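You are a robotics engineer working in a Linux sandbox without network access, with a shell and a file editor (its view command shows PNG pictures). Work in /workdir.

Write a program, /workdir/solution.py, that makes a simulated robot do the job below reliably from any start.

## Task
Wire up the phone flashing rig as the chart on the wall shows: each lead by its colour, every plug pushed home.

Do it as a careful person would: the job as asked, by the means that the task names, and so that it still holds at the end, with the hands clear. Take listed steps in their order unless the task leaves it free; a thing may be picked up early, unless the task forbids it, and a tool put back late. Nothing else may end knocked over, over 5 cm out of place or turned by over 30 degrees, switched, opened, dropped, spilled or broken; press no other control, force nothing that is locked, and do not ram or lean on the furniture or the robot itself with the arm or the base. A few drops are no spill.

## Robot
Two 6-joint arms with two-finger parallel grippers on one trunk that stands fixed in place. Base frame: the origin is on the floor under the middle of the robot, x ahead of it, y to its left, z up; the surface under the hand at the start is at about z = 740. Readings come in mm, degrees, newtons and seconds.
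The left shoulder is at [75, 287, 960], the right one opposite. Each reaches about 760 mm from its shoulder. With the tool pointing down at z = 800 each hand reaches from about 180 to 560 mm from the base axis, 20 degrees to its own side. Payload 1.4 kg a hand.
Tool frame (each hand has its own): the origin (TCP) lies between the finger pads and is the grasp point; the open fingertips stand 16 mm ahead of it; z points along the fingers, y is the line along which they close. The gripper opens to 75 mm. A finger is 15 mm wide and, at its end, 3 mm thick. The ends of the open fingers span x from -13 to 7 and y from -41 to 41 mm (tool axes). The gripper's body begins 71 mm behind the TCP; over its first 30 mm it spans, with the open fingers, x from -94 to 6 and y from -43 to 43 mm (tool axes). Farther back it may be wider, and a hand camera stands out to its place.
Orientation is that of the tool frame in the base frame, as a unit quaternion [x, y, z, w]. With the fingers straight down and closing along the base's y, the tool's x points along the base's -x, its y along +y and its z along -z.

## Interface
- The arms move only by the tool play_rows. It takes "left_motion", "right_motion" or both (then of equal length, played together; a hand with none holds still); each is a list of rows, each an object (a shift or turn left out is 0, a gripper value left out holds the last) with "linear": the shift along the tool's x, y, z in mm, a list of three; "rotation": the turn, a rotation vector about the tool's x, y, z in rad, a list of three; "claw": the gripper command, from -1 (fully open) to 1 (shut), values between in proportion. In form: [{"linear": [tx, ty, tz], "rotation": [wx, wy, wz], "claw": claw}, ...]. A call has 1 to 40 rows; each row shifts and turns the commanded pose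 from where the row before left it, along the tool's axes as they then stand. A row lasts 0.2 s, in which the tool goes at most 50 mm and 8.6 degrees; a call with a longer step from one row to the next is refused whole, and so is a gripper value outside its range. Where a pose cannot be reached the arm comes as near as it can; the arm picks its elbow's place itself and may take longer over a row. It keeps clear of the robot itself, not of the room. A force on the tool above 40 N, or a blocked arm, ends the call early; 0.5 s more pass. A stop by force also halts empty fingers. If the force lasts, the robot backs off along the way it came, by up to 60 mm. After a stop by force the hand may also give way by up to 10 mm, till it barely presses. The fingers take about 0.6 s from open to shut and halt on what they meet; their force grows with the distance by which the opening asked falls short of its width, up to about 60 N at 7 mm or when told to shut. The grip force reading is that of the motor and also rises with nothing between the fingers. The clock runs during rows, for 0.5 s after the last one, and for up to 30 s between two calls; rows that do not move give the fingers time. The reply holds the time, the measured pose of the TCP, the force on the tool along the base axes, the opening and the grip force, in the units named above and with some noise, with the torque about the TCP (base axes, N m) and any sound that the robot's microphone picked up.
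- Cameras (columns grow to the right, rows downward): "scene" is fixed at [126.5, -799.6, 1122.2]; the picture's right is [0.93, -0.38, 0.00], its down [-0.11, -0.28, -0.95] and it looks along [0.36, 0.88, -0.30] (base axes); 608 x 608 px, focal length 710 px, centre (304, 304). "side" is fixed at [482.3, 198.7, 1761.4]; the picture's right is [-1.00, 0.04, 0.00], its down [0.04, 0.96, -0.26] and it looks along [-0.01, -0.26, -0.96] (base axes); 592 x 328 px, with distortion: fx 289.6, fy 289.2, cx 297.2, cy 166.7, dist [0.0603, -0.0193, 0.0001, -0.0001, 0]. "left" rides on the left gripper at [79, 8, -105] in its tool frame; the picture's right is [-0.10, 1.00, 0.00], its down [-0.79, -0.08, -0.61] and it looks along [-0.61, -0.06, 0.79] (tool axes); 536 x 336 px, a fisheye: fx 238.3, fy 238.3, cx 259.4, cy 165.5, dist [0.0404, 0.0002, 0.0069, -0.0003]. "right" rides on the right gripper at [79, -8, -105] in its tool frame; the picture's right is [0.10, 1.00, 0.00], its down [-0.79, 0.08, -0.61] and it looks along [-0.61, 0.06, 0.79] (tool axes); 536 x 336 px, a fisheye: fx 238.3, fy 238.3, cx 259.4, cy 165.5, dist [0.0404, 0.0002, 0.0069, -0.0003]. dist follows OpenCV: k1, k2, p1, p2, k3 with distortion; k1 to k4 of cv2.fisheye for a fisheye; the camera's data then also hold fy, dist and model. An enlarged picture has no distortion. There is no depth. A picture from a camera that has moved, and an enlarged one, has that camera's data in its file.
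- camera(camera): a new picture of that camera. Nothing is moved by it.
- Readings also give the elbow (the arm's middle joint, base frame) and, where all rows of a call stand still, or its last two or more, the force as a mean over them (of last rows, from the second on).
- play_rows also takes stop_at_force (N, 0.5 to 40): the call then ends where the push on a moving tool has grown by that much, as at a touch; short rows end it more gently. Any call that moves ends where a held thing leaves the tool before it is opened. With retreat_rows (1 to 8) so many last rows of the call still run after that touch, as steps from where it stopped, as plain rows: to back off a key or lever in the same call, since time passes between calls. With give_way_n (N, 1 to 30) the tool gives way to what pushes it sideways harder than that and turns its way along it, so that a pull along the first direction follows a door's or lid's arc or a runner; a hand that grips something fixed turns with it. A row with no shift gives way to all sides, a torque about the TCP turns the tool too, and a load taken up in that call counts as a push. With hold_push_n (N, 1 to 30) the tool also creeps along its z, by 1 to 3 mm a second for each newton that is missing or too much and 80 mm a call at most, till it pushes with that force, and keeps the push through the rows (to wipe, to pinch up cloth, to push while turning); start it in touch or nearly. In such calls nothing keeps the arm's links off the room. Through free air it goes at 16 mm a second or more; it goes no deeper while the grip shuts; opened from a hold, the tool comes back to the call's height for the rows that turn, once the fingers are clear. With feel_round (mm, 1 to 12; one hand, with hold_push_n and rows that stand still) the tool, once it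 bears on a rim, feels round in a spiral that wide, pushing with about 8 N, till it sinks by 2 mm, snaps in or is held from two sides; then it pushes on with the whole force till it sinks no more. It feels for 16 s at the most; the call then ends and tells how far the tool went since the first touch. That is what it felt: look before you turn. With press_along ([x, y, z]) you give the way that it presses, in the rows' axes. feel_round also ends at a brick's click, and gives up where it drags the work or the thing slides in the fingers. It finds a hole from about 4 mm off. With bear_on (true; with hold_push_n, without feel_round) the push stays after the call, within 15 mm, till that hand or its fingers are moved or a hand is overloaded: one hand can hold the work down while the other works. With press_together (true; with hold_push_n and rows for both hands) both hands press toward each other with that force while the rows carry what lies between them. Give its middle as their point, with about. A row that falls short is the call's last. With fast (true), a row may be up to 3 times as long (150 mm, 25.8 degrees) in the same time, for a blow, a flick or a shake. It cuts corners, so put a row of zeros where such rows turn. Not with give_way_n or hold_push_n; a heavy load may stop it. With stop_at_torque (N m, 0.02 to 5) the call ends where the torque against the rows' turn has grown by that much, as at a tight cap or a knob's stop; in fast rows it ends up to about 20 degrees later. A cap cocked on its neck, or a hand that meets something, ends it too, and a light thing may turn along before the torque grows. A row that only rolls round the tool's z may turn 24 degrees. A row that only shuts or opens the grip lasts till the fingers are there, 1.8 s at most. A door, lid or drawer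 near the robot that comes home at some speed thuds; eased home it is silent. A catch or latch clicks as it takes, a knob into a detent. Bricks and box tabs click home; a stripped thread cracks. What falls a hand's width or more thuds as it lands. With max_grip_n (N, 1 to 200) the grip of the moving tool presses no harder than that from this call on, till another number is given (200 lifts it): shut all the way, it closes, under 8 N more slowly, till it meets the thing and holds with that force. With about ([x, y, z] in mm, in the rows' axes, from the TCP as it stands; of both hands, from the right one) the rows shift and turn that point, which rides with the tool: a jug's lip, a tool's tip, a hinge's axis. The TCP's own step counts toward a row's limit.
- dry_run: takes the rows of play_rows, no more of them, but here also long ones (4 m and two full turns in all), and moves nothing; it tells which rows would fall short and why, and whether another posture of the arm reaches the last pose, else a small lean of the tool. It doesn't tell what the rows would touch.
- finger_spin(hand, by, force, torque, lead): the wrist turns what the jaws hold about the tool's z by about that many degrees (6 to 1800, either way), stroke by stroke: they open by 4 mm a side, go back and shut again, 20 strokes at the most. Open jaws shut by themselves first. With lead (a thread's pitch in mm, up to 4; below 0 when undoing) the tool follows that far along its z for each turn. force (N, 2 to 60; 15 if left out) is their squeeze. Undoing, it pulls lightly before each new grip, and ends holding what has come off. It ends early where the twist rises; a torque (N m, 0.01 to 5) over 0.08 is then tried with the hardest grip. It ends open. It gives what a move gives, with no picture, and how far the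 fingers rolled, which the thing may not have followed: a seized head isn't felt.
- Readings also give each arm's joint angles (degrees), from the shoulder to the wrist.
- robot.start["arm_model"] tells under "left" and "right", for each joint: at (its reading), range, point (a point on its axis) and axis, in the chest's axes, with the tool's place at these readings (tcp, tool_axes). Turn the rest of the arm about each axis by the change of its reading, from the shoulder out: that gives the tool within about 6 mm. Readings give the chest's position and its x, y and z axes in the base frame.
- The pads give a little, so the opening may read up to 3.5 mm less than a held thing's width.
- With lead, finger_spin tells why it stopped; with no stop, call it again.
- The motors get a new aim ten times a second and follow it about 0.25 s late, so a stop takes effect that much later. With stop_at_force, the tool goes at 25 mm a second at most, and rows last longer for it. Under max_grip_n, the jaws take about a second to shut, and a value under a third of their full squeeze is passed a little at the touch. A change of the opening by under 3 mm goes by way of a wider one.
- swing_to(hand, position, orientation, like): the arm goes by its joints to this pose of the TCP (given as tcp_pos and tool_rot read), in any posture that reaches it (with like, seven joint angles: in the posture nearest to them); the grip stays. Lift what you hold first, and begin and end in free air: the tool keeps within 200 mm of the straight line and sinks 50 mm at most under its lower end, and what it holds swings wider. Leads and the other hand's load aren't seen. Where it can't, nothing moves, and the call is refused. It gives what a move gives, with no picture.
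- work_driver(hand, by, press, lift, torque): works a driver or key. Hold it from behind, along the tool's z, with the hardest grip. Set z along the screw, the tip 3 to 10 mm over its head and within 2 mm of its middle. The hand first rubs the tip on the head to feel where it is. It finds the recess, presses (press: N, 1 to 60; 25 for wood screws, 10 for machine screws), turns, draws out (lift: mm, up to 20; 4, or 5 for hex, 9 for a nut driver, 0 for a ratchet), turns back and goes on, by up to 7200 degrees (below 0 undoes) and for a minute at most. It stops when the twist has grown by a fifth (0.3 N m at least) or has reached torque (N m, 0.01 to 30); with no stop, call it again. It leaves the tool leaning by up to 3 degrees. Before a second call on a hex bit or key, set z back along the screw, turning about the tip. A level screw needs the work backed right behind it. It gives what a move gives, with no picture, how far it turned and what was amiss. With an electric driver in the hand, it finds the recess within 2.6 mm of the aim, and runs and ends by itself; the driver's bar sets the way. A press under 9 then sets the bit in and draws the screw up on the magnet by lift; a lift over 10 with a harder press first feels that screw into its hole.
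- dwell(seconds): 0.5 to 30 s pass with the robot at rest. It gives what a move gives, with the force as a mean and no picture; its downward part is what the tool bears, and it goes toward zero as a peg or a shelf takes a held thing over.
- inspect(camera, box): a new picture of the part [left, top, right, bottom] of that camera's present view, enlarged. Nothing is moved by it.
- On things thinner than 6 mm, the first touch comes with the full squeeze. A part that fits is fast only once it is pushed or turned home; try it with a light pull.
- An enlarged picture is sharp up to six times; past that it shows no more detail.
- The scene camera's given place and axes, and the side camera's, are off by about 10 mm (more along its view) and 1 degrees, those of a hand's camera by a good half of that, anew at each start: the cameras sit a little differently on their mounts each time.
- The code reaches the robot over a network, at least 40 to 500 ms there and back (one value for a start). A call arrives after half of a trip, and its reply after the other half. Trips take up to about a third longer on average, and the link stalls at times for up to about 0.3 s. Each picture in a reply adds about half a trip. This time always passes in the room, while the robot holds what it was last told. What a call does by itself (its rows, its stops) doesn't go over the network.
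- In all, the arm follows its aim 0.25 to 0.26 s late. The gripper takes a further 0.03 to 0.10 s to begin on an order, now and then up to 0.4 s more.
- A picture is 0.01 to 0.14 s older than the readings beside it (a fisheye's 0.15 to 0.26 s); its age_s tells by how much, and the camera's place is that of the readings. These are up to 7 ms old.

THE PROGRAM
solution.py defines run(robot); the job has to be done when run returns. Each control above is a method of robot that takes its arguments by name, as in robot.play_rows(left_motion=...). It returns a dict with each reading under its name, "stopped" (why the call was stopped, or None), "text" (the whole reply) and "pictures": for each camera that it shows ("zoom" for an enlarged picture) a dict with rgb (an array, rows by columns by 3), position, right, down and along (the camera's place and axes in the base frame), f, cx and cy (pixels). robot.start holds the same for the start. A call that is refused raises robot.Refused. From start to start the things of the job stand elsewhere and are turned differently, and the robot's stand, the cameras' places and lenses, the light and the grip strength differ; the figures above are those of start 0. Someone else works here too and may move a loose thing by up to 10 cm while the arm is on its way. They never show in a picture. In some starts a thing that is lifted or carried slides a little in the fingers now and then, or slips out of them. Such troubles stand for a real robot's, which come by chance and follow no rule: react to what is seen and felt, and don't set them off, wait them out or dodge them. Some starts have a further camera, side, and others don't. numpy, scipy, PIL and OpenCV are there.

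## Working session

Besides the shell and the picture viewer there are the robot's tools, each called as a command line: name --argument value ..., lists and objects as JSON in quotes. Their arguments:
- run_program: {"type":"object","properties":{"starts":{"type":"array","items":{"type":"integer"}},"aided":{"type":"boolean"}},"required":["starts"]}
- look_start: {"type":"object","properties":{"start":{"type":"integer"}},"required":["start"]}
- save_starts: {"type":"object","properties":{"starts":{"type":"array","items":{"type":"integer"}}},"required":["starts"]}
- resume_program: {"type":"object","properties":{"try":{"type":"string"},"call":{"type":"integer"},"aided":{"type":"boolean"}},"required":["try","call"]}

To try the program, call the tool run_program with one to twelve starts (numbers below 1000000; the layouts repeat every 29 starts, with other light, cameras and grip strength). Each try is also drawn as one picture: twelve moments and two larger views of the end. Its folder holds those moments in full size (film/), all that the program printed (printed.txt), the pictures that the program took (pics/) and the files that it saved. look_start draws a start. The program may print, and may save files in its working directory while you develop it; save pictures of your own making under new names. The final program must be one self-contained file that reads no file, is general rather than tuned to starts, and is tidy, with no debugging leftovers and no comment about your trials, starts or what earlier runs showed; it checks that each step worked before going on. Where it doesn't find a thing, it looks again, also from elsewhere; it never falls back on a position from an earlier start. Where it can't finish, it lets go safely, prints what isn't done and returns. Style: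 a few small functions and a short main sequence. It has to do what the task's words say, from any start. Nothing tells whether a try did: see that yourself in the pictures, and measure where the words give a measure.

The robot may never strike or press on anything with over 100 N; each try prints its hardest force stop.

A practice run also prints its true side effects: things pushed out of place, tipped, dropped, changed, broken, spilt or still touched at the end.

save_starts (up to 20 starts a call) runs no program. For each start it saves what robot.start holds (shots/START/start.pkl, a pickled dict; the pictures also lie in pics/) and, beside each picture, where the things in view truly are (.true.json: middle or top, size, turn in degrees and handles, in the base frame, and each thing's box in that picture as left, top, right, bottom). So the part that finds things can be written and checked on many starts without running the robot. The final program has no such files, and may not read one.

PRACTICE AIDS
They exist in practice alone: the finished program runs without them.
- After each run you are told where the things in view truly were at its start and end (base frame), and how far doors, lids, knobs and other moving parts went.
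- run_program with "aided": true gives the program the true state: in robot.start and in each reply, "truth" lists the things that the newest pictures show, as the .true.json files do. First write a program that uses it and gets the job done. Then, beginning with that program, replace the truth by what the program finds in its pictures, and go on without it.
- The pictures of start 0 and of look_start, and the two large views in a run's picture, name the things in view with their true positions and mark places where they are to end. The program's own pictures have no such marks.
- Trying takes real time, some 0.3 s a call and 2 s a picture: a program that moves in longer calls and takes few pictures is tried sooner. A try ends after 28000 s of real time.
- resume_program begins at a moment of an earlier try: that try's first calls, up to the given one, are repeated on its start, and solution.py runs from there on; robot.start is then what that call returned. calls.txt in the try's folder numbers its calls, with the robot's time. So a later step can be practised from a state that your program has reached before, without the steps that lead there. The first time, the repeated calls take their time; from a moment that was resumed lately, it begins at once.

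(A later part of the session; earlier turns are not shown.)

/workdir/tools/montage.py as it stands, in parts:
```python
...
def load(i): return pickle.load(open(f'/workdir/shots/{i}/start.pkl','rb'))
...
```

View /workdir/view/m2.png

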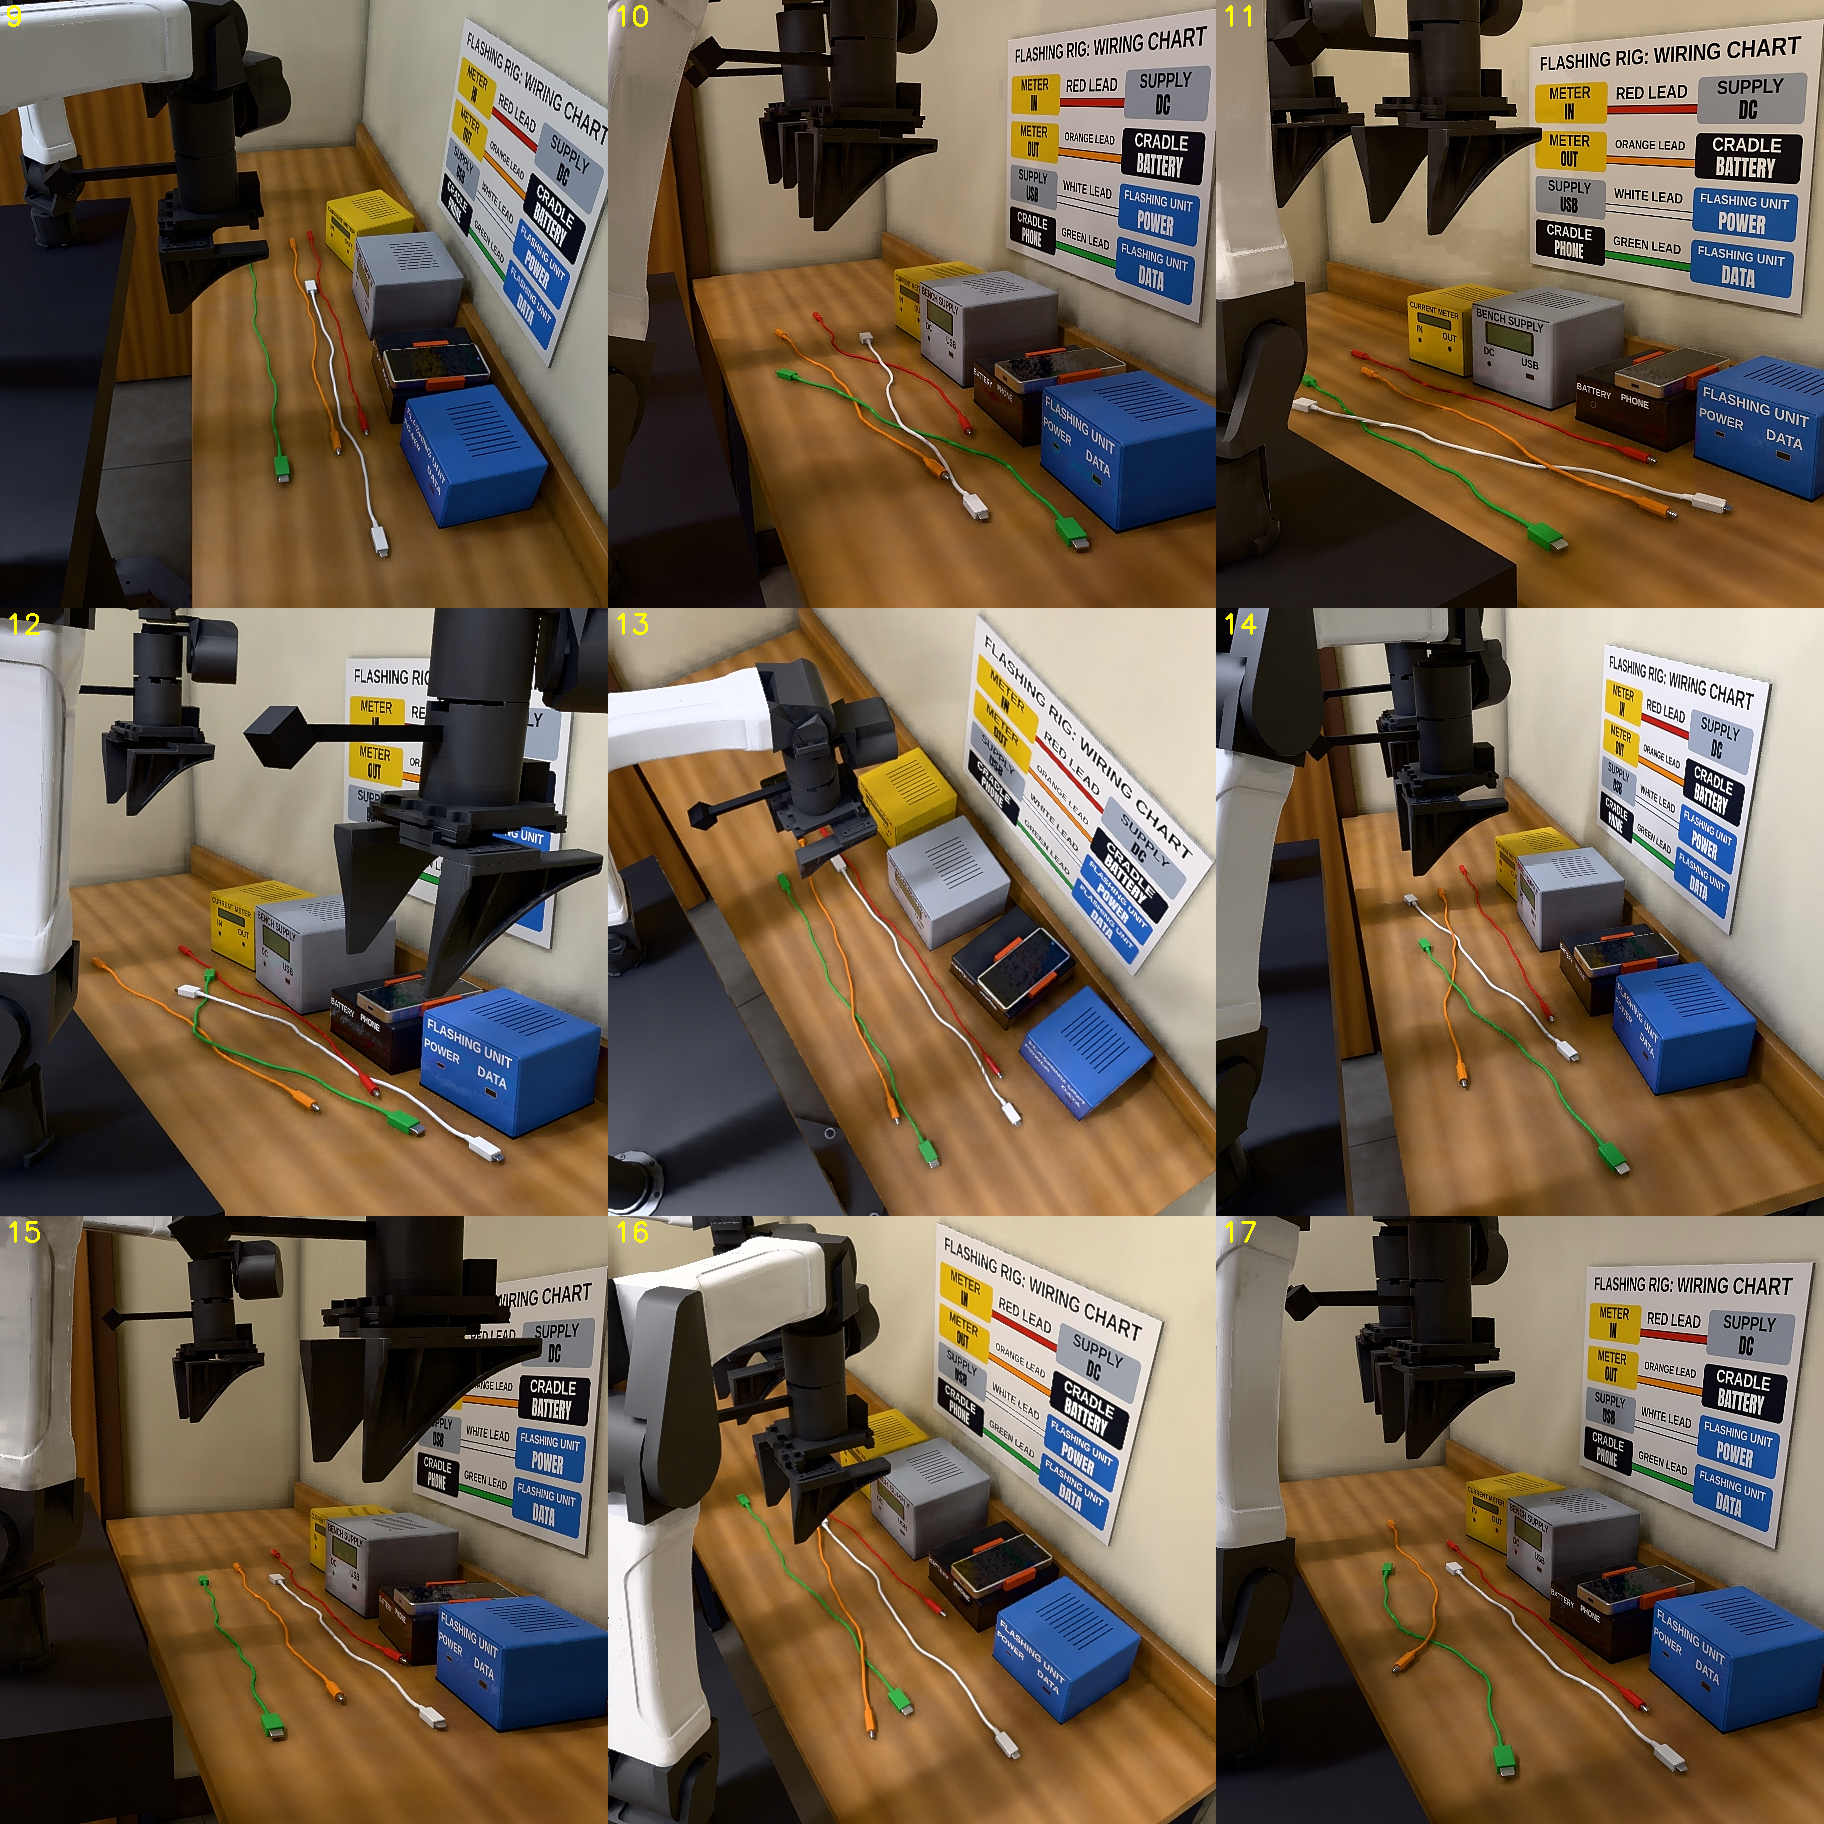

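View /workdir/view/m3.png

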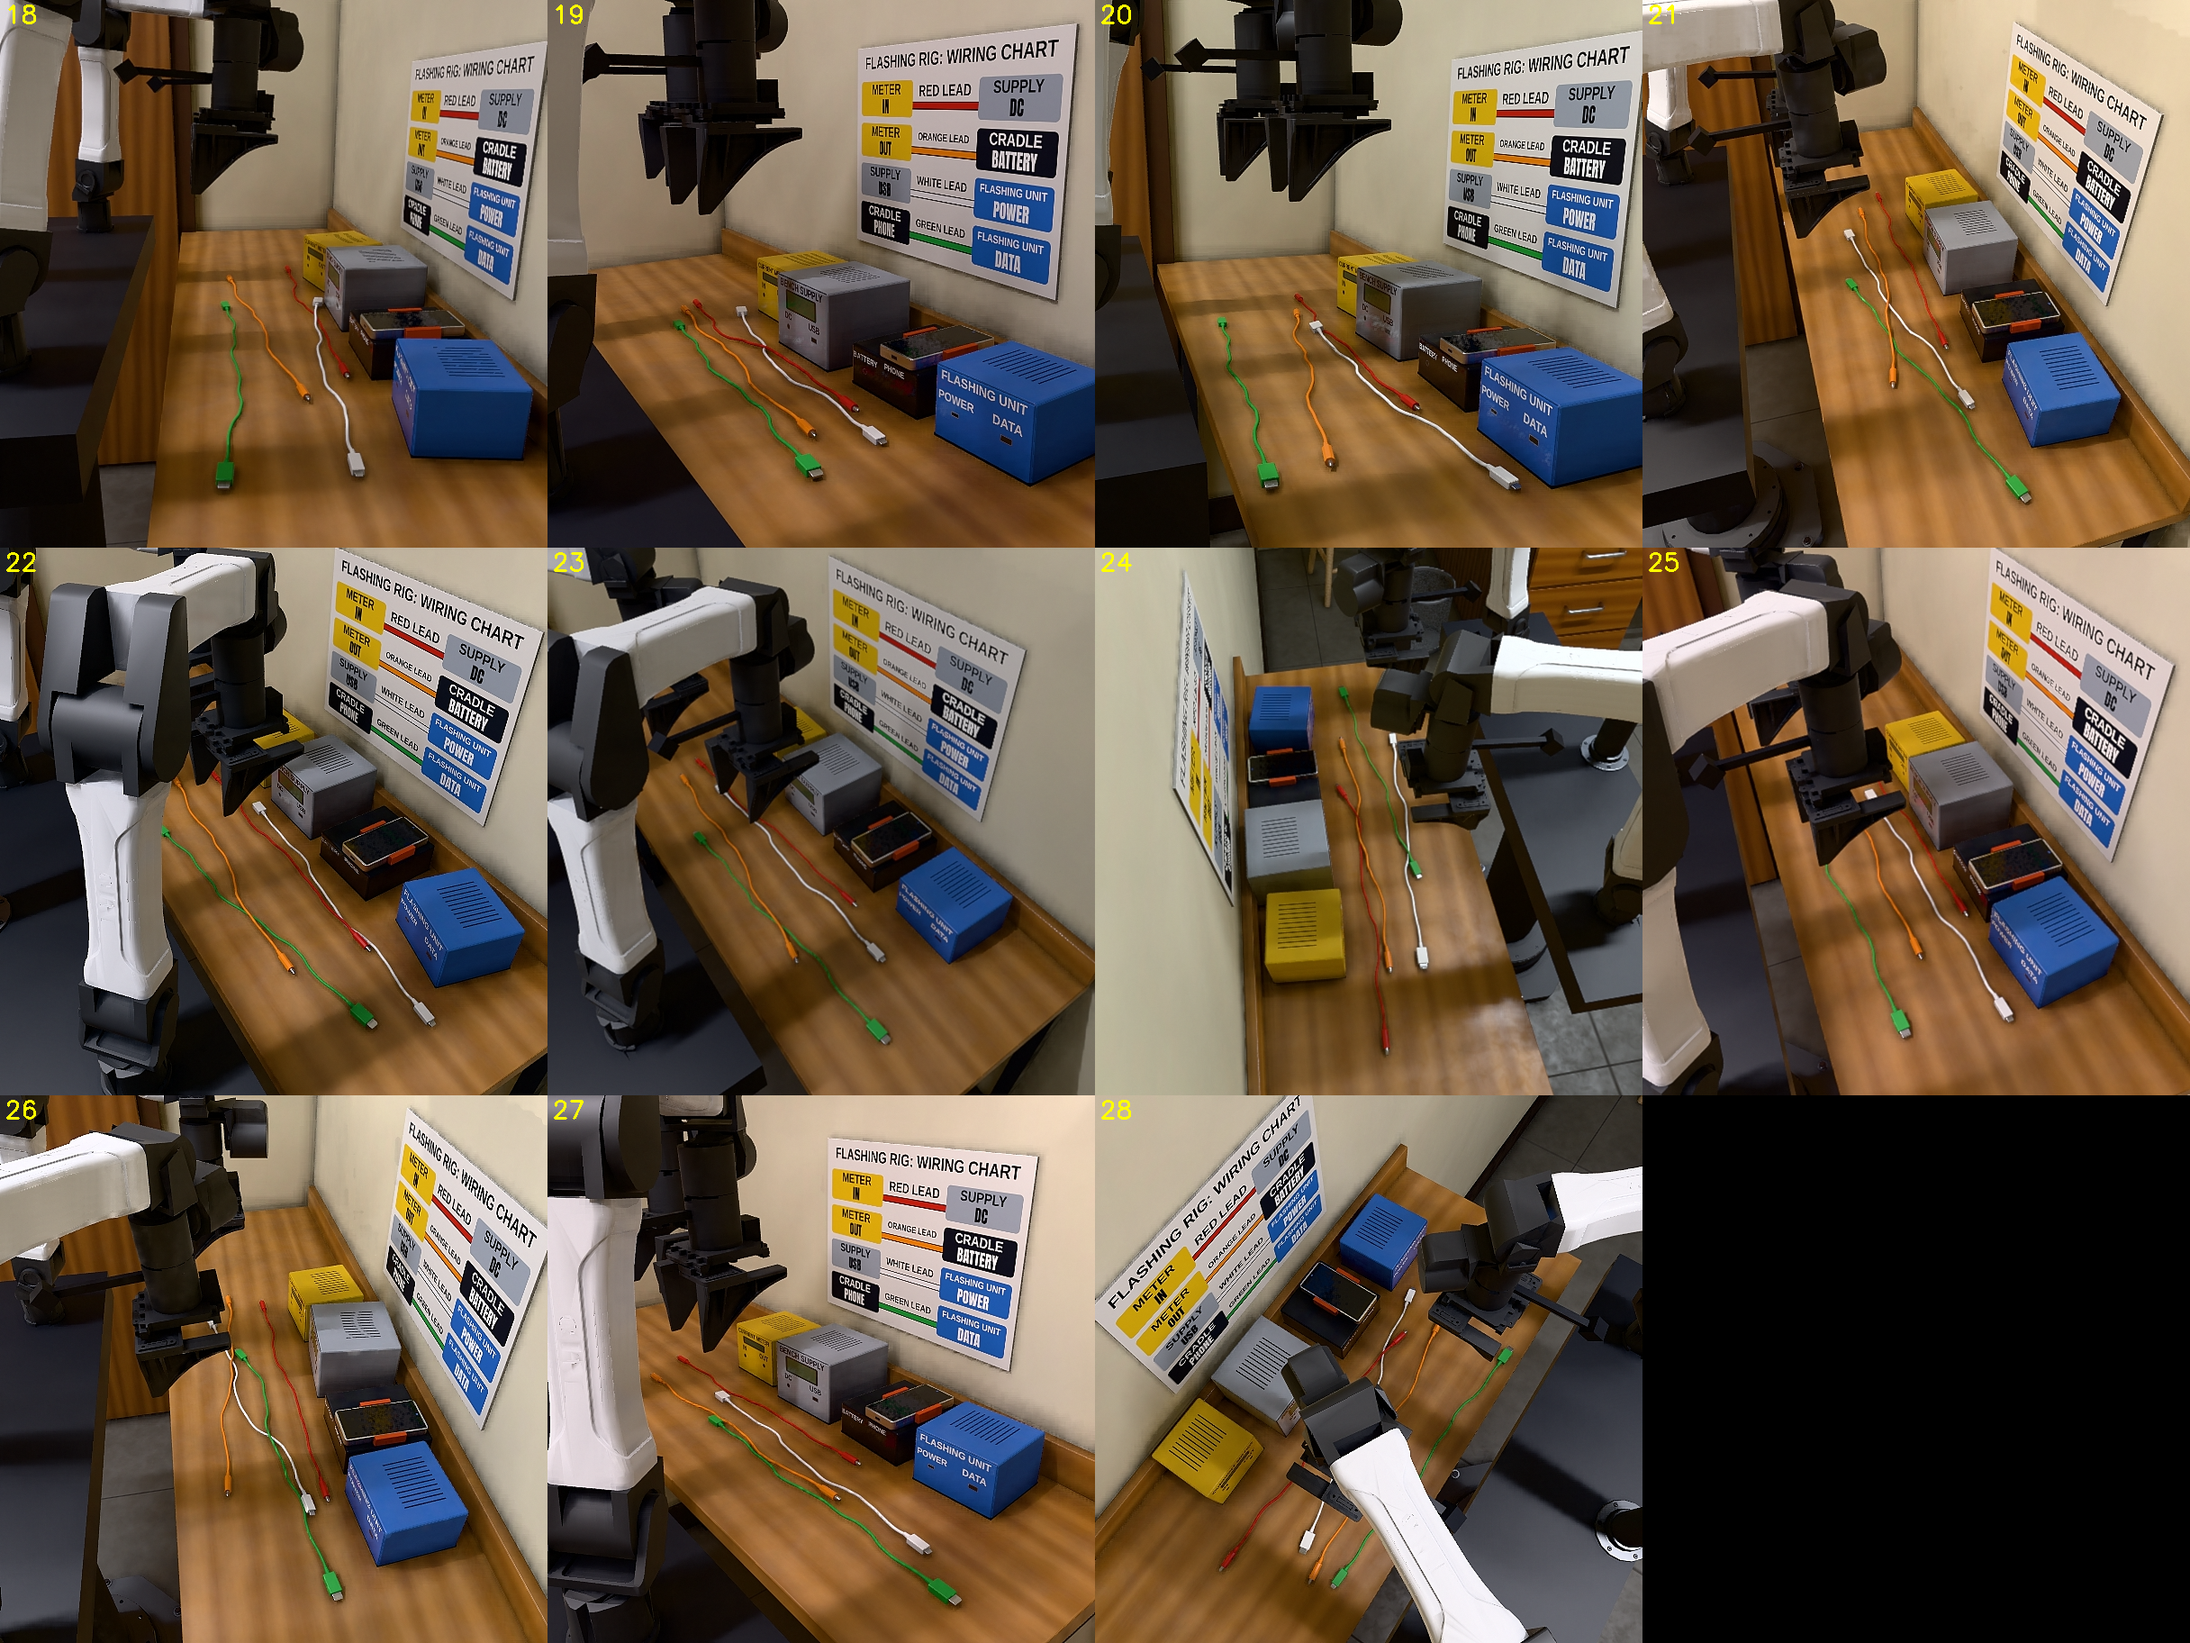

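```bash
cd /workdir; cat > solution.py <<'E'
import numpy as np, pickle
def run(robot):
    for box in ([200,255,300,345],[245,275,345,385],[330,335,450,440],[440,360,580,500],[440,500,520,560],[480,470,545,530],[350,465,410,510]):
        r=robot.inspect(camera='scene',box=box)
        print({k:(v.shape if k=='rgb' else v) for k,v in r['pictures']['zoom'].items()}, r['t'])
    r=robot.inspect(camera='right',box=[150,100,370,240])
    print({k:(v.shape if k=='rgb' else v) for k,v in r['pictures']['zoom'].items()}, r['t'])
    r=robot.play_rows(right_motion=[{'claw':0.7}]*4)
    print(r['text'], list(r), list(r['pictures']))
    r=robot.inspect(camera='right',box=[220,120,300,200])
    print({k:(v.shape if k=='rgb' else v) for k,v in r['pictures']['zoom'].items()}, r['t'])
    for i in range(6):
        r=robot.play_rows(right_motion=[{'linear':[0,0,10]}])
        print(r['t'],r['right_tcp_pos'],r['right_tool_rot'],r['right_force'])
    for i in range(6):
        r=robot.play_rows(right_motion=[{'linear':[0,0,-2]}])
        print(r['t'],r['right_tcp_pos'],r['right_tool_rot'],r['right_force'])
    for i in range(6):
        r=robot.play_rows(right_motion=[{'linear':[0,2,0]}])
        print(r['t'],r['right_tcp_pos'],r['right_tool_rot'],r['right_force'])
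    print(robot.dry_run(right_motion=[{'linear':[-600,0,0]}]))
E
```

```text
(no output)
```

run_program --starts '[6]'

```text
start 6: the program crashed; ended at 0 s after 1 calls; force stops 0; side effects: none; picture: runs/003_start6/film.png
truly, at the start (base frame, mm): red lead middle [518.0, 62.0, 742.0]; red plug middle [552.0, 306.0, 745.0], turned -8.0 degrees; red plug middle [495.0, -183.0, 745.0], turned 175.0 degrees; orange lead middle [437.0, -61.0, 743.0]; orange plug middle [476.0, 180.0, 745.0], turned 2.0 degrees; orange plug middle [421.0, -299.0, 745.0], turned -168.0 degrees; white lead middle [458.0, -151.0, 743.0]; white plug middle [480.0, 86.0, 747.0], turned -24.0 degrees; white plug middle [497.0, -389.0, 744.0], turned -174.0 degrees; green lead middle [372.0, -162.0, 742.0]; green plug middle [308.0, 74.0, 744.0], turned 15.0 degrees; green plug middle [437.0, -400.0, 745.0], turned -165.0 degrees; phone cradle middle [594.0, -188.0, 776.0], turned -91.0 degrees; flashing unit middle [592.0, -351.0, 783.0], turned -85.0 degrees; bench supply middle [598.0, -12.0, 795.0], turned -81.0 degrees
truly, at the end (base frame, mm): red lead middle [518.0, 62.0, 742.0]; red plug middle [552.0, 306.0, 745.0], turned -8.0 degrees; red plug middle [495.0, -183.0, 745.0], turned 175.0 degrees; orange lead middle [437.0, -61.0, 743.0]; orange plug middle [476.0, 180.0, 745.0], turned 2.0 degrees; orange plug middle [421.0, -299.0, 745.0], turned -168.0 degrees; white lead middle [458.0, -151.0, 743.0]; white plug middle [480.0, 86.0, 747.0], turned -24.0 degrees; white plug middle [497.0, -389.0, 744.0], turned -174.0 degrees; green lead middle [372.0, -162.0, 742.0]; green plug middle [308.0, 74.0, 744.0], turned 15.0 degrees; green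 plug middle [437.0, -400.0, 745.0], turned -165.0 degrees; phone cradle middle [594.0, -188.0, 776.0], turned -91.0 degrees; flashing unit middle [592.0, -351.0, 783.0], turned -85.0 degrees; bench supply middle [598.0, -12.0, 795.0], turned -81.0 degrees
Traceback (most recent call last):
  File "solution.py", line 5, in run
    print({k:(v.shape if k=='rgb' else v) for k,v in r['pictures']['zoom'].items()}, r['t'])
                                                                                     ~^^^^^
KeyError: 't'
```

```bash
cd /workdir; sed -i "s/.items()}, r\['t'\])/.items()}, r['text'])/" solution.py
```

```text
(no output)
```

run_program --starts '[6]'

```text
start 6: the program ran to its end; ended at 22 s after 29 calls; force stops 0; side effects: none; picture: runs/004_start6/film.png
truly, at the start (base frame, mm): red lead middle [518.0, 62.0, 742.0]; red plug middle [552.0, 306.0, 745.0], turned -8.0 degrees; red plug middle [495.0, -183.0, 745.0], turned 175.0 degrees; orange lead middle [437.0, -61.0, 743.0]; orange plug middle [476.0, 180.0, 745.0], turned 2.0 degrees; orange plug middle [421.0, -299.0, 745.0], turned -168.0 degrees; white lead middle [458.0, -151.0, 743.0]; white plug middle [480.0, 86.0, 747.0], turned -24.0 degrees; white plug middle [497.0, -389.0, 744.0], turned -174.0 degrees; green lead middle [372.0, -162.0, 742.0]; green plug middle [308.0, 74.0, 744.0], turned 15.0 degrees; green plug middle [437.0, -400.0, 745.0], turned -165.0 degrees; phone cradle middle [594.0, -188.0, 776.0], turned -91.0 degrees; flashing unit middle [592.0, -351.0, 783.0], turned -85.0 degrees; bench supply middle [598.0, -12.0, 795.0], turned -81.0 degrees
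truly, at the end (base frame, mm): red lead middle [518.0, 62.0, 742.0]; red plug middle [552.0, 306.0, 745.0], turned -8.0 degrees; red plug middle [495.0, -183.0, 745.0], turned 175.0 degrees; orange lead middle [437.0, -61.0, 743.0]; orange plug middle [476.0, 180.0, 745.0], turned 2.0 degrees; orange plug middle [421.0, -299.0, 745.0], turned -168.0 degrees; white lead middle [458.0, -151.0, 743.0]; white plug middle [480.0, 86.0, 747.0], turned -24.0 degrees; white plug middle [497.0, -389.0, 744.0], turned -174.0 degrees; green lead middle [372.0, -162.0, 742.0]; green plug middle [308.0, 74.0, 744.0], turned 15.0 degrees; green plug middle [437.0, -400.0, 745.0], turned -165.0 degrees; phone cradle middle [594.0, -188.0, 776.0], turned -91.0 degrees; bench supply middle [598.0, -12.0, 795.0], turned -81.0 degrees; flashing unit middle [592.0, -351.0, 783.0], turned -85.0 degrees
]
chest axes: [[1.0, 0.0, 0.0], [0.0, 1.0, 0.0], [0.0, 0.0, 1.0]] ['stopped', 'text', 't', 'left_tcp_pos', 'left_tool_rot', 'left_force', 'left_mean force', 'left_torque', 'left_finger_gap', 'left_grip_force', 'left_joint angles', 'left_elbow', 'right_tcp_pos', 'right_tool_rot', 'right_force', 'right_mean force', 'right_torque', 'right_finger_gap', 'right_grip_force', 'right_joint angles', 'right_elbow', "right joints allow a turn about the tool's z of", 'chest position', 'chest axes', 'pictures'] []
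{'position': array([ 199.6, -193.5, 1114.7]), 'right': array([-0.0955,  0.9954,  0.0079]), 'down': array([0.7851, 0.0704, 0.6153]), 'along': array([ 0.6119,  0.065 , -0.7883]), 'f': 1565.9, 'cx': 263.8, 'cy': 305.4, 'age_s': 0.209, 'rgb': (536, 536, 3)} 6.57 times; it has an f, cx and cy of its own
6.0 [279.8, -183.4, 1000.8] [0.0, 1.0, 0.004, 0.003] [1.9, 0.4, 1.3]
6.9 [279.8, -183.5, 991.5] [0.001, 1.0, 0.004, 0.003] [1.3, 0.2, 1.5]
7.8 [278.5, -184.1, 980.0] [0.001, 1.0, 0.003, 0.001] [4.1, 1.3, 2.3]
8.7 [278.6, -184.5, 969.1] [0.002, 1.0, 0.004, 0.001] [1.5, 0.9, 1.8]
9.7 [277.8, -184.7, 960.7] [0.002, 1.0, 0.004, 0.001] [0.7, 0.9, 1.5]
10.6 [278.6, -185.3, 951.5] [0.003, 1.0, 0.004, 0.004] [-2.0, -0.7, 0.6]
11.5 [278.1, -185.7, 951.8] [0.003, 1.0, 0.004, 0.003] [-1.3, 1.0, -2.1]
12.5 [278.1, -184.8, 953.5] [0.001, 1.0, 0.004, 0.002] [-1.7, -0.7, -0.6]
13.4 [278.6, -184.4, 955.6] [0.001, 1.0, 0.004, 0.003] [-1.3, -1.1, -0.7]
14.3 [278.3, -185.3, 957.0] [0.002, 1.0, 0.004, 0.002] [0.3, 0.0, 0.1]
15.2 [278.4, -185.5, 959.6] [0.001, 1.0, 0.004, 0.001] [-0.5, -0.3, -0.4]
16.2 [278.9, -184.3, 961.6] [0.0, 1.0, 0.004, 0.002] [-2.4, -0.6, -1.2]
17.1 [279.1, -182.5, 962.2] [0.001, 1.0, 0.004, 0.003] [-0.8, -1.7, -0.5]
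18.0 [278.8, -180.7, 962.9] [0.0, 1.0, 0.004, 0.003] [-1.5, -1.0, -0.8]
18.9 [278.7, -179.7, 962.7] [0.001, 1.0, 0.004, 0.003] [-1.3, -1.2, -0.5]
19.9 [278.1, -176.9, 962.4] [0.001, 1.0, 0.004, 0.003] [-1.6, -1.7, -1.2]
20.8 [278.3, -176.0, 961.7] [0.001, 1.0, 0.004, 0.002] [-1.1, -0.6, -1.2]
21.8 [277.7, -173.4, 961.3] [0.001, 1.0, 0.004, 0.002] [-0.8, -0.2, -1.1]
{'stopped': None, 'text': 'right hand would fall short: row 1 (row 1: joint 4 at its end (1 is at the shoulder); short by 428.0 mm and 0.0 degrees; no clear posture reaches the last pose from here)', 'right hand would fall short': 'row 1 (row 1: joint 4 at its end (1 is at the shoulder); short by 428.0 mm and 0.0 degrees; no clear posture reaches the last pose from here)', 'pictures': {}}
```

```bash
cd /workdir; ls runs/004_start6 runs/004_start6/pics; head -c 2500 runs/004_start6/printed.txt; cat > tools/tile.py <<'E'
import sys, cv2, numpy as np
def tile(files,out,cols,size=None):
    ims=[cv2.imread(f) if isinstance(f,str) else f for f in files]
    if size: ims=[cv2.resize(i,None,fx=size/max(i.shape[:2]),fy=size/max(i.shape[:2]),interpolation=cv2.INTER_AREA) for i in ims]
    H=max(i.shape[0] for i in ims);W=max(i.shape[1] for i in ims)
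    rows=(len(ims)+cols-1)//cols
    o=np.zeros((rows*H,cols*W,3),np.uint8)
    for k,im in enumerate(ims):
        o[k//cols*H:k//cols*H+im.shape[0],k%cols*W:k%cols*W+im.shape[1]]=im
    cv2.imwrite(out,o)
if __name__=='__main__':
    tile(sys.argv[4:],sys.argv[1],int(sys.argv[2]),int(sys.argv[3]))
E
python3 tools/tile.py view/a.png 3 540 runs/004_start6/pics/*zoom*.png
```

```text
runs/004_start6:
calls.txt
film
film.png
pics
printed.txt
solution.py

runs/004_start6/pics:
000_left.json
000_left.png
000_right.json
000_right.png
000_scene.json
000_scene.png
000_side.json
000_side.png
001_zoom.json
001_zoom.png
002_zoom.json
002_zoom.png
003_zoom.json
003_zoom.png
004_zoom.json
004_zoom.png
005_zoom.json
005_zoom.png
006_zoom.json
006_zoom.png
007_zoom.json
007_zoom.png
008_zoom.json
008_zoom.png
010_zoom.json
010_zoom.png
{'position': array([ -40. , -755.3, 1139.8]), 'right': array([ 0.7743, -0.6328,  0.    ]), 'down': array([-0.1888, -0.231 , -0.9545]), 'along': array([ 0.604 ,  0.739 , -0.2984]), 'f': 4635.9, 'cx': 632.3, 'cy': 328.3, 'age_s': 0.108, 'rgb': (608, 608, 3)} 6.08 times; it has an f, cx and cy of its own
{'position': array([ -40. , -755.3, 1139.8]), 'right': array([ 0.7743, -0.6328,  0.    ]), 'down': array([-0.1888, -0.231 , -0.9545]), 'along': array([ 0.604 ,  0.739 , -0.2984]), 'f': 4214.5, 'cx': 353.7, 'cy': 160.3, 'age_s': 0.1, 'rgb': (608, 608, 3)} 5.53 times; it has an f, cx and cy of its own
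{'position': array([ -40. , -755.3, 1139.8]), 'right': array([ 0.7743, -0.6328,  0.    ]), 'down': array([-0.1888, -0.231 , -0.9545]), 'along': array([ 0.604 ,  0.739 , -0.2984]), 'f': 3863.3, 'cx': -131.7, 'cy': -119.1, 'age_s': 0.105, 'rgb': (608, 608, 3)} 5.07 times; it has an f, cx and cy of its own
{'position': array([ -40. , -755.3, 1139.8]), 'right': array([ 0.7743, -0.6328,  0.    ]), 'down': array([-0.1888, -0.231 , -0.9545]), 'along': array([ 0.604 ,  0.739 , -0.2984]), 'f': 3311.4, 'cx': -590.6, 'cy': -243.2, 'age_s': 0.12, 'rgb': (608, 608, 3)} 4.34 times; it has an f, cx and cy of its own
{'position': array([ -40. , -755.3, 1139.8]), 'right': array([ 0.7743, -0.6328,  0.    ]), 'down': array([-0.1888, -0.231 , -0.9545]), 'along': array([ 0.604 ,  0.739 , -0.2984]), 'f': 5794.9, 'cx': -1033.6, 'cy': -1413.6, 'age_s': 0.102, 'rgb': (608, 608, 3)} 7.60 times; it has an f, cx and cy of its own
{'position': array([ -40. , -755.3, 1139.8]), 'right': array([ 0.7743, -0.6328,  0.    ]), 'down': array([-0.1888, -0.231 , -0.9545]), 'along': array([ 0.604 ,  0.739 , -0.2984]), 'f': 7132.2, 'cx': -1646.3, 'cy': -1529.4, 'age_s': 0.107, 'rgb': (608, 608, 3)} 9.35 times; it has an f, cx and cy of its own
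{'position': array([ -40. , -755.3, 1139.8]), 'right': array([ 0.7743, -0.6328,  0.    ]), 'down': array([-0.1888, -0.231 , -0.9545]), 'along': array([ 0.604 ,  0.739 , -0.2984]), 'f': 7726.5, 'cx': -466.1, 'cy': -1555.5, 'age_s': 0.099, 'rgb': (608, 608, 3)} 10.13 times; it has an f, cx and cy of its own
{'position': array([ 199.5, -193.4, 1114.7]), 'right': array([-0.0967,  0.9953,  0.0079]), 'down': array([0.7851, 0.0714, 0.6153]), 'along': array([ 0.6118,  0.0658, -0.7883]), 'f': 527.2, 'cx': 266.2, 'cy': 256.3, 'age_s': 0.206, 'rgb': (536, 536, 3)} 2.21 times; it has an f, cx and cy of its own
t: 4.7
left_tcp_pos: [288.6, 426.8, 1007.7]
left_tool_rot: [-0.001,
```

View /workdir/view/a.png

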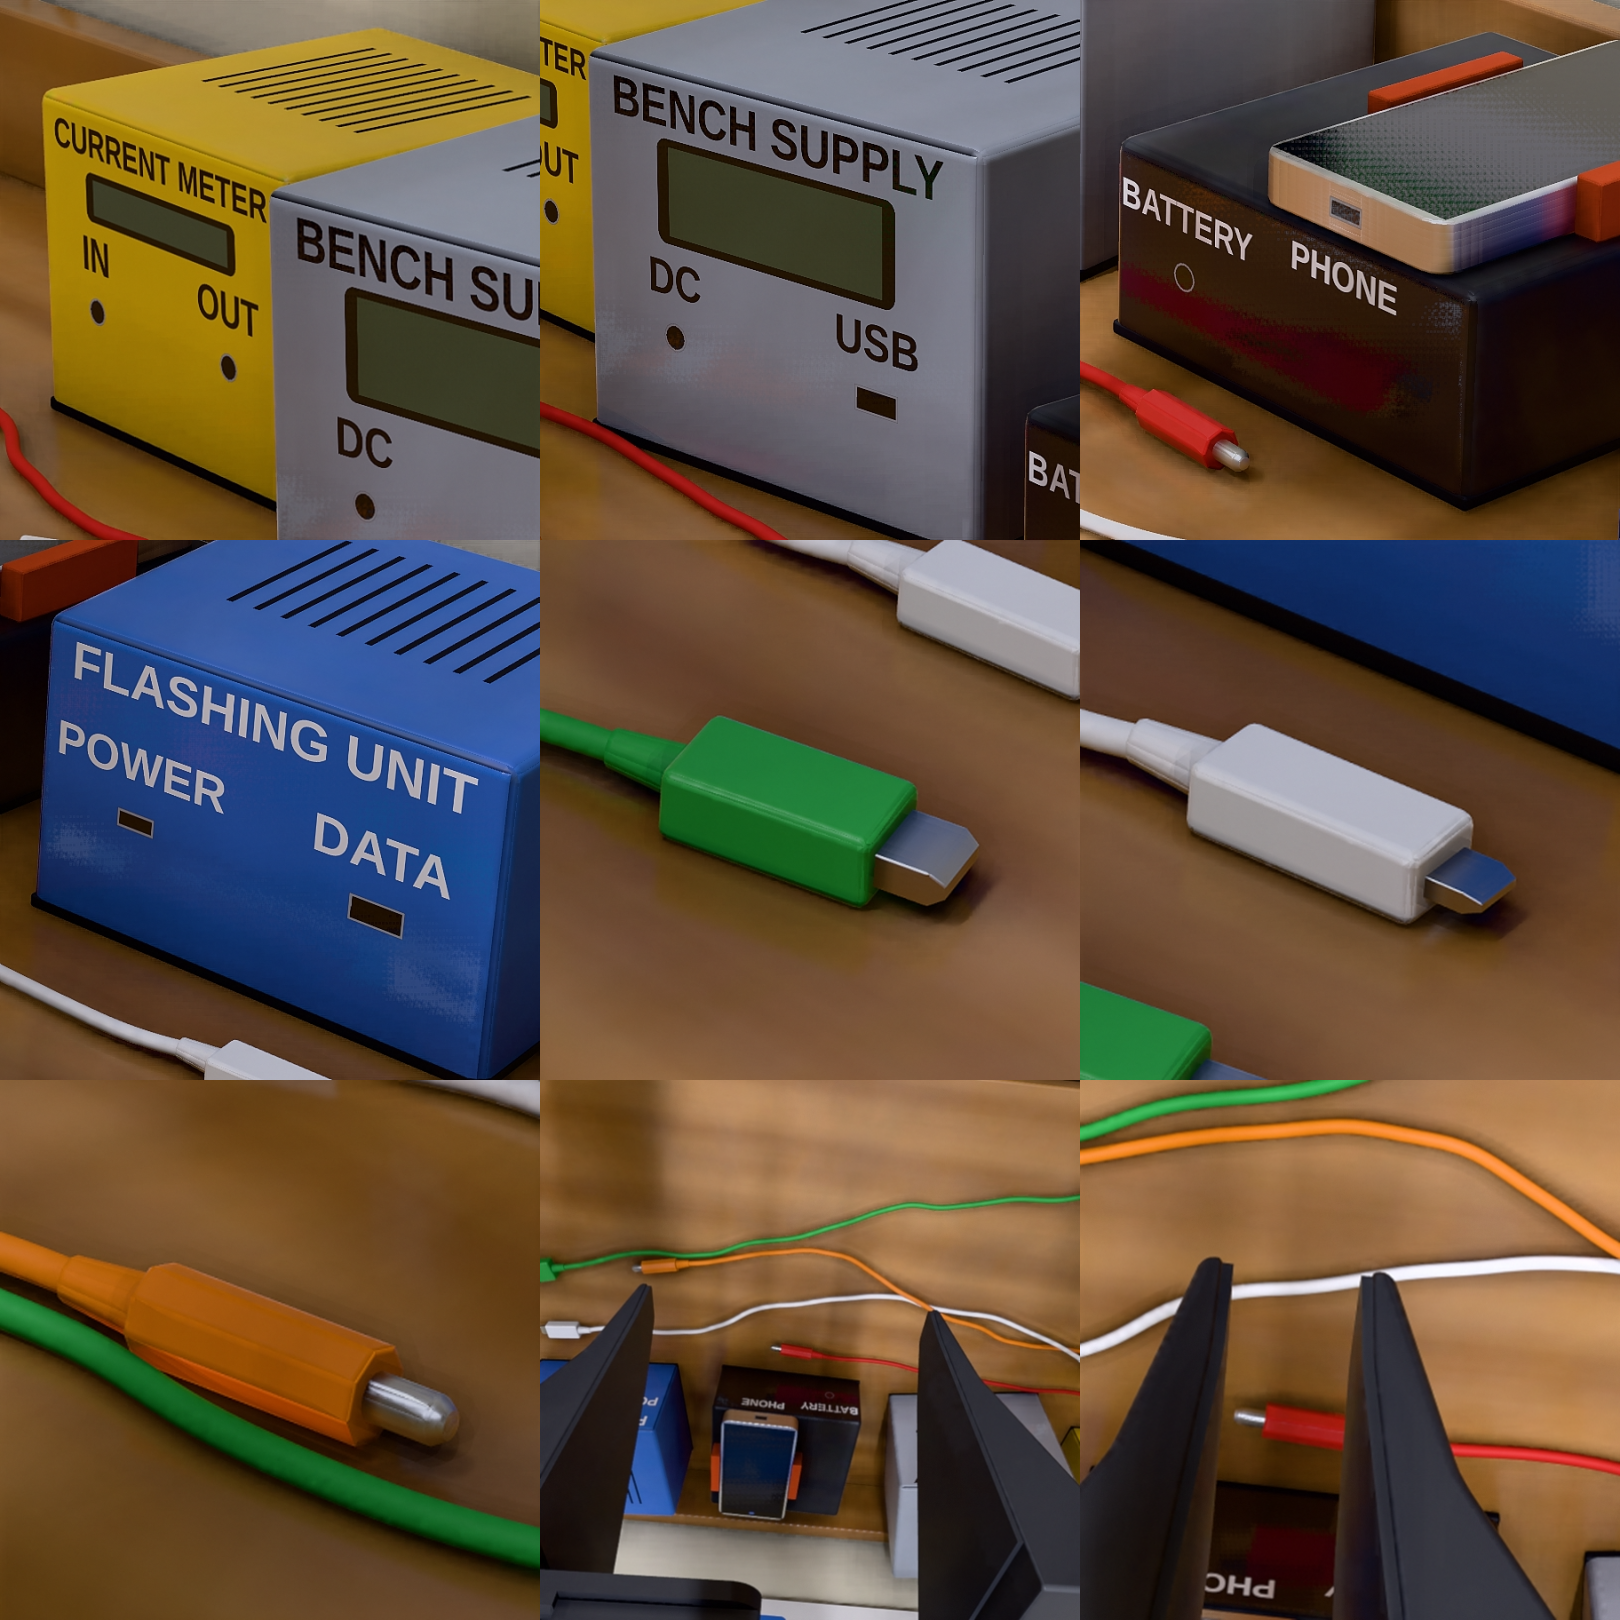

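```bash
cd /workdir; cat > tools/kin.py <<'E'
import numpy as np, pickle
from scipy.spatial.transform import Rotation as Rot
from scipy.optimize import least_squares
def pose(R,p):
    T=np.eye(4);T[:3,:3]=R;T[:3,3]=p;return T
def rv(v): return Rot.from_rotvec(v).as_matrix()
def tool_R(yaw,tilt,roll=0):
    return Rot.from_euler('ZXY',[yaw,roll,180-tilt],degrees=True).as_matrix()
J=[0,1,3,4,5,6]
class Arm:
    def __init__(s,start,side):
        m=start['arm_model'][side]
        s.at=np.array(m['at'])[J]; s.range=np.array(m['range'])[J]; s.point=np.array(m['point'])[J]+start['chest position']; s.axis=np.array(m['axis'])[J]
        s.axis/=np.linalg.norm(s.axis,axis=1)[:,None]
        s.T0=pose(Rot.from_matrix(np.array(m['tool_axes']).T).as_matrix(),np.array(m['tcp'])+start['chest position'])
    def fk(s,q,all=False):
        T=np.eye(4);pts=[]
        for a,p,d in zip(s.axis,s.point,np.radians(q-s.at)):
            pts.append(T[:3,:3]@p+T[:3,3])
            R=rv(a*d);T=T@pose(R,p-R@p)
        return (T@s.T0,np.array(pts)) if all else T@s.T0
    def ik(s,T,q0=None):
        def f(q):
            F=s.fk(q);return np.r_[F[:3,3]-T[:3,3],200*Rot.from_matrix(F[:3,:3]@T[:3,:3].T).as_rotvec()]
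        r=least_squares(f,np.array([0,30,80,40,90,0.]) if q0 is None else q0,method='lm')
        q=r.x
        return q,(np.minimum(q-s.range[:,0],s.range[:,1]-q).min() if r.cost<1 else -99)
E
cat > /tmp/t.py <<'E'
import sys; sys.path.insert(0,'/workdir/tools')
from kin import *; from truth import truth
np.set_printoptions(precision=0,suppress=True,linewidth=200)
s=pickle.load(open('/workdir/shots/0/start.pkl','rb'))
A={k:Arm(s,k) for k in('left','right')}
print(tool_R(0,40).round(2)*100)
for tilt in(0,40):
  for rel in (0,30,60,90,120,150):
    print('left arm tilt',tilt,'yaw',rel,' rows x=250,350,450,550; cols y=-200..500')
    print(np.array([[A['left'].ik(pose(tool_R(rel,tilt),[x,y,755]))[1] for y in range(-200,501,100)] for x in(250,350,450,550)])) if (tilt==40 or rel in(0,90)) else 0
for rel in (-30,-60,-90,-120):
    print('left arm tilt',tilt,'yaw',rel)
    print(np.array([[A['left'].ik(pose(tool_R(rel,tilt),[x,y,755]))[1] for y in range(-200,501,100)] for x in(250,350,450,550)]))
print(A['left'].ik(pose(tool_R(0,40),[470,100,785])))
print(A['left'].ik(pose(tool_R(90,40),[400,250,755])))
E
python3 /tmp/t.py
```

```text
[[-77.   0.  64.]
 [  0. 100.   0.]
 [-64.   0. -77.]]
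left arm tilt 0 yaw 0  rows x=250,350,450,550; cols y=-200..500
[[-99.  39.  53.  50.  36.  31.  36.  50.]
 [-99.  21.  41.  52.  57.  57.  57.  52.]
 [-99. -99.  18.  35.  42.  44.  42.  35.]
 [-99. -99. -99. -99. -99.  12. -99. -99.]]
left arm tilt 0 yaw 30  rows x=250,350,450,550; cols y=-200..500
left arm tilt 0 yaw 60  rows x=250,350,450,550; cols y=-200..500
left arm tilt 0 yaw 90  rows x=250,350,450,550; cols y=-200..500
[[-39. -34. -25. -11.  12.  22.  32.  50.]
 [-99. -23. -13.  -0.  17.  37.  54.  53.]
 [-99. -14.  -5.   6.  20.  34.  47.  39.]
 [-99. -99. -99.  10.  21.  32.  26. -99.]]
left arm tilt 0 yaw 120  rows x=250,350,450,550; cols y=-200..500
left arm tilt 0 yaw 150  rows x=250,350,450,550; cols y=-200..500
left arm tilt 40 yaw 0  rows x=250,350,450,550; cols y=-200..500
[[ 42.  49.  47.  23.   2.  -8.   2.  23.]
 [ 39.  54.  57.  36.  21.  15.  21.  36.]
 [-99.  57.  62.  56.  43.  39.  43.  56.]
 [-99. -99.  58.  68.  70.  66.  70.  68.]]
left arm tilt 40 yaw 30  rows x=250,350,450,550; cols y=-200..500
[[-99.  10.  16.  26.  16.  -2.  -2.  13.]
 [-99.  25.  33.  46.  31.  20.  19.  30.]
 [-99.  12.  46.  52.  52.  44.  43.  52.]
 [-99. -99.  39.  55.  60.  66.  71.  69.]]
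left arm tilt 40 yaw 60  rows x=250,350,450,550; cols y=-200..500
[[-99. -21. -17.  -9.   6.  13.   4.  13.]
 [-99. -99.  -3.   7.  24.  33.  27.  33.]
 [-99. -99.   8.  19.  35.  51.  53.  57.]
 [-99. -99. -99.  21.  41.  51.  56.  62.]]
left arm tilt 40 yaw 90  rows x=250,350,450,550; cols y=-200..500
[[-99. -99. -41. -34. -22.   1.  18.  22.]
 [-99. -99. -31. -23. -10.  10.  35.  45.]
 [-99. -99. -99. -14.  -2.  14.  33.  50.]
 [-99. -99. -99. -99. -99.  17.  32.  45.]]
left arm tilt 40 yaw 120  rows x=250,350,450,550; cols y=-200..500
[[ -99.  -99.  -61.  -54.  -43.  -25.    2.   29.]
 [ -99.  -99.  -53. -356.  -35.  -21.   -2.   19.]
 [ -99.  -99.  -99.  -99.  -30.  -18.   -3.   12.]
 [ -99.  -99.  -99.  -99.  -99.  -99.  -99.  -99.]]
left arm tilt 40 yaw 150  rows x=250,350,450,550; cols y=-200..500
[[ -99.  -99.  -80.  -72.  -61.  -45.  -25.   -6.]
 [ -99.  -99.  -73.  -65. -194.  -43.  -29.  -15.]
 [ -99.  -99.  -99.  -99.  -52.  -42.  -31.  -20.]
 [ -99.  -99.  -99.  -99.  -99.  -99.  -99.  -99.]]
left arm tilt 40 yaw -30
[[ 61.  59.  34.  13.  -2.  -2.  16.  26.]
 [ 57.  70.  47.  30.  19.  20.  31.  46.]
 [ 39.  63.  67.  52.  43.  44.  53.  52.]
 [-99.  46.  61.  69.  71.  66.  60.  55.]]
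left arm tilt 40 yaw -60
[[ 68.  53.  30.  12.   4.  13.   6.  -9.]
 [ 60.  68.  47.  33.  27.  33.  24.   7.]
 [ 45.  63.  70.  57.  53.  51.  35.  19.]
 [-99.  41.  58.  62.  56.  51.  41.  21.]]
left arm tilt 40 yaw -90
[[ 67.  56.  36.  21.  18.   1. -22. -34.]
 [ 57.  63.  56.  45.  35.  10. -10. -23.]
 [-99.  58.  54.  50.  33.  14.  -2. -14.]
 [-99. -99.  44.  45.  32.  17. -99. -99.]]
left arm tilt 40 yaw -120
[[  55.   53.   49.   29.    2.  -25.  -43.  -54.]
 [  38.   48.   36.   19.   -2.  -21.  -35. -356.]
 [ -99.   20.   27.   12.   -3.  -18.  -30.  -99.]
 [ -99.  -99.  -99.  -99.  -99.  -99.  -99.  -99.]]
(array([ 31.,  34., 114.,  -4., 109.,  24.]), np.float64(60.93014431349097))
(array([ 20.,  42., 105.,  49., 127., 115.]), np.float64(2.700769618776121))
```

save_starts --starts '[29,58,1003,77777,500018]'

```text
shots/29: start.pkl, pics/000_scene.true.json, pics/000_right.true.json, pics/000_left.true.json, pics/000_side.true.json
shots/58: start.pkl, pics/000_scene.true.json, pics/000_right.true.json, pics/000_left.true.json, pics/000_side.true.json
shots/1003: start.pkl, pics/000_scene.true.json, pics/000_right.true.json, pics/000_left.true.json, pics/000_side.true.json
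shots/77777: start.pkl, pics/000_scene.true.json, pics/000_right.true.json, pics/000_left.true.json, pics/000_side.true.json
shots/500018: start.pkl, pics/000_scene.true.json, pics/000_right.true.json, pics/000_left.true.json, pics/000_side.true.json
```

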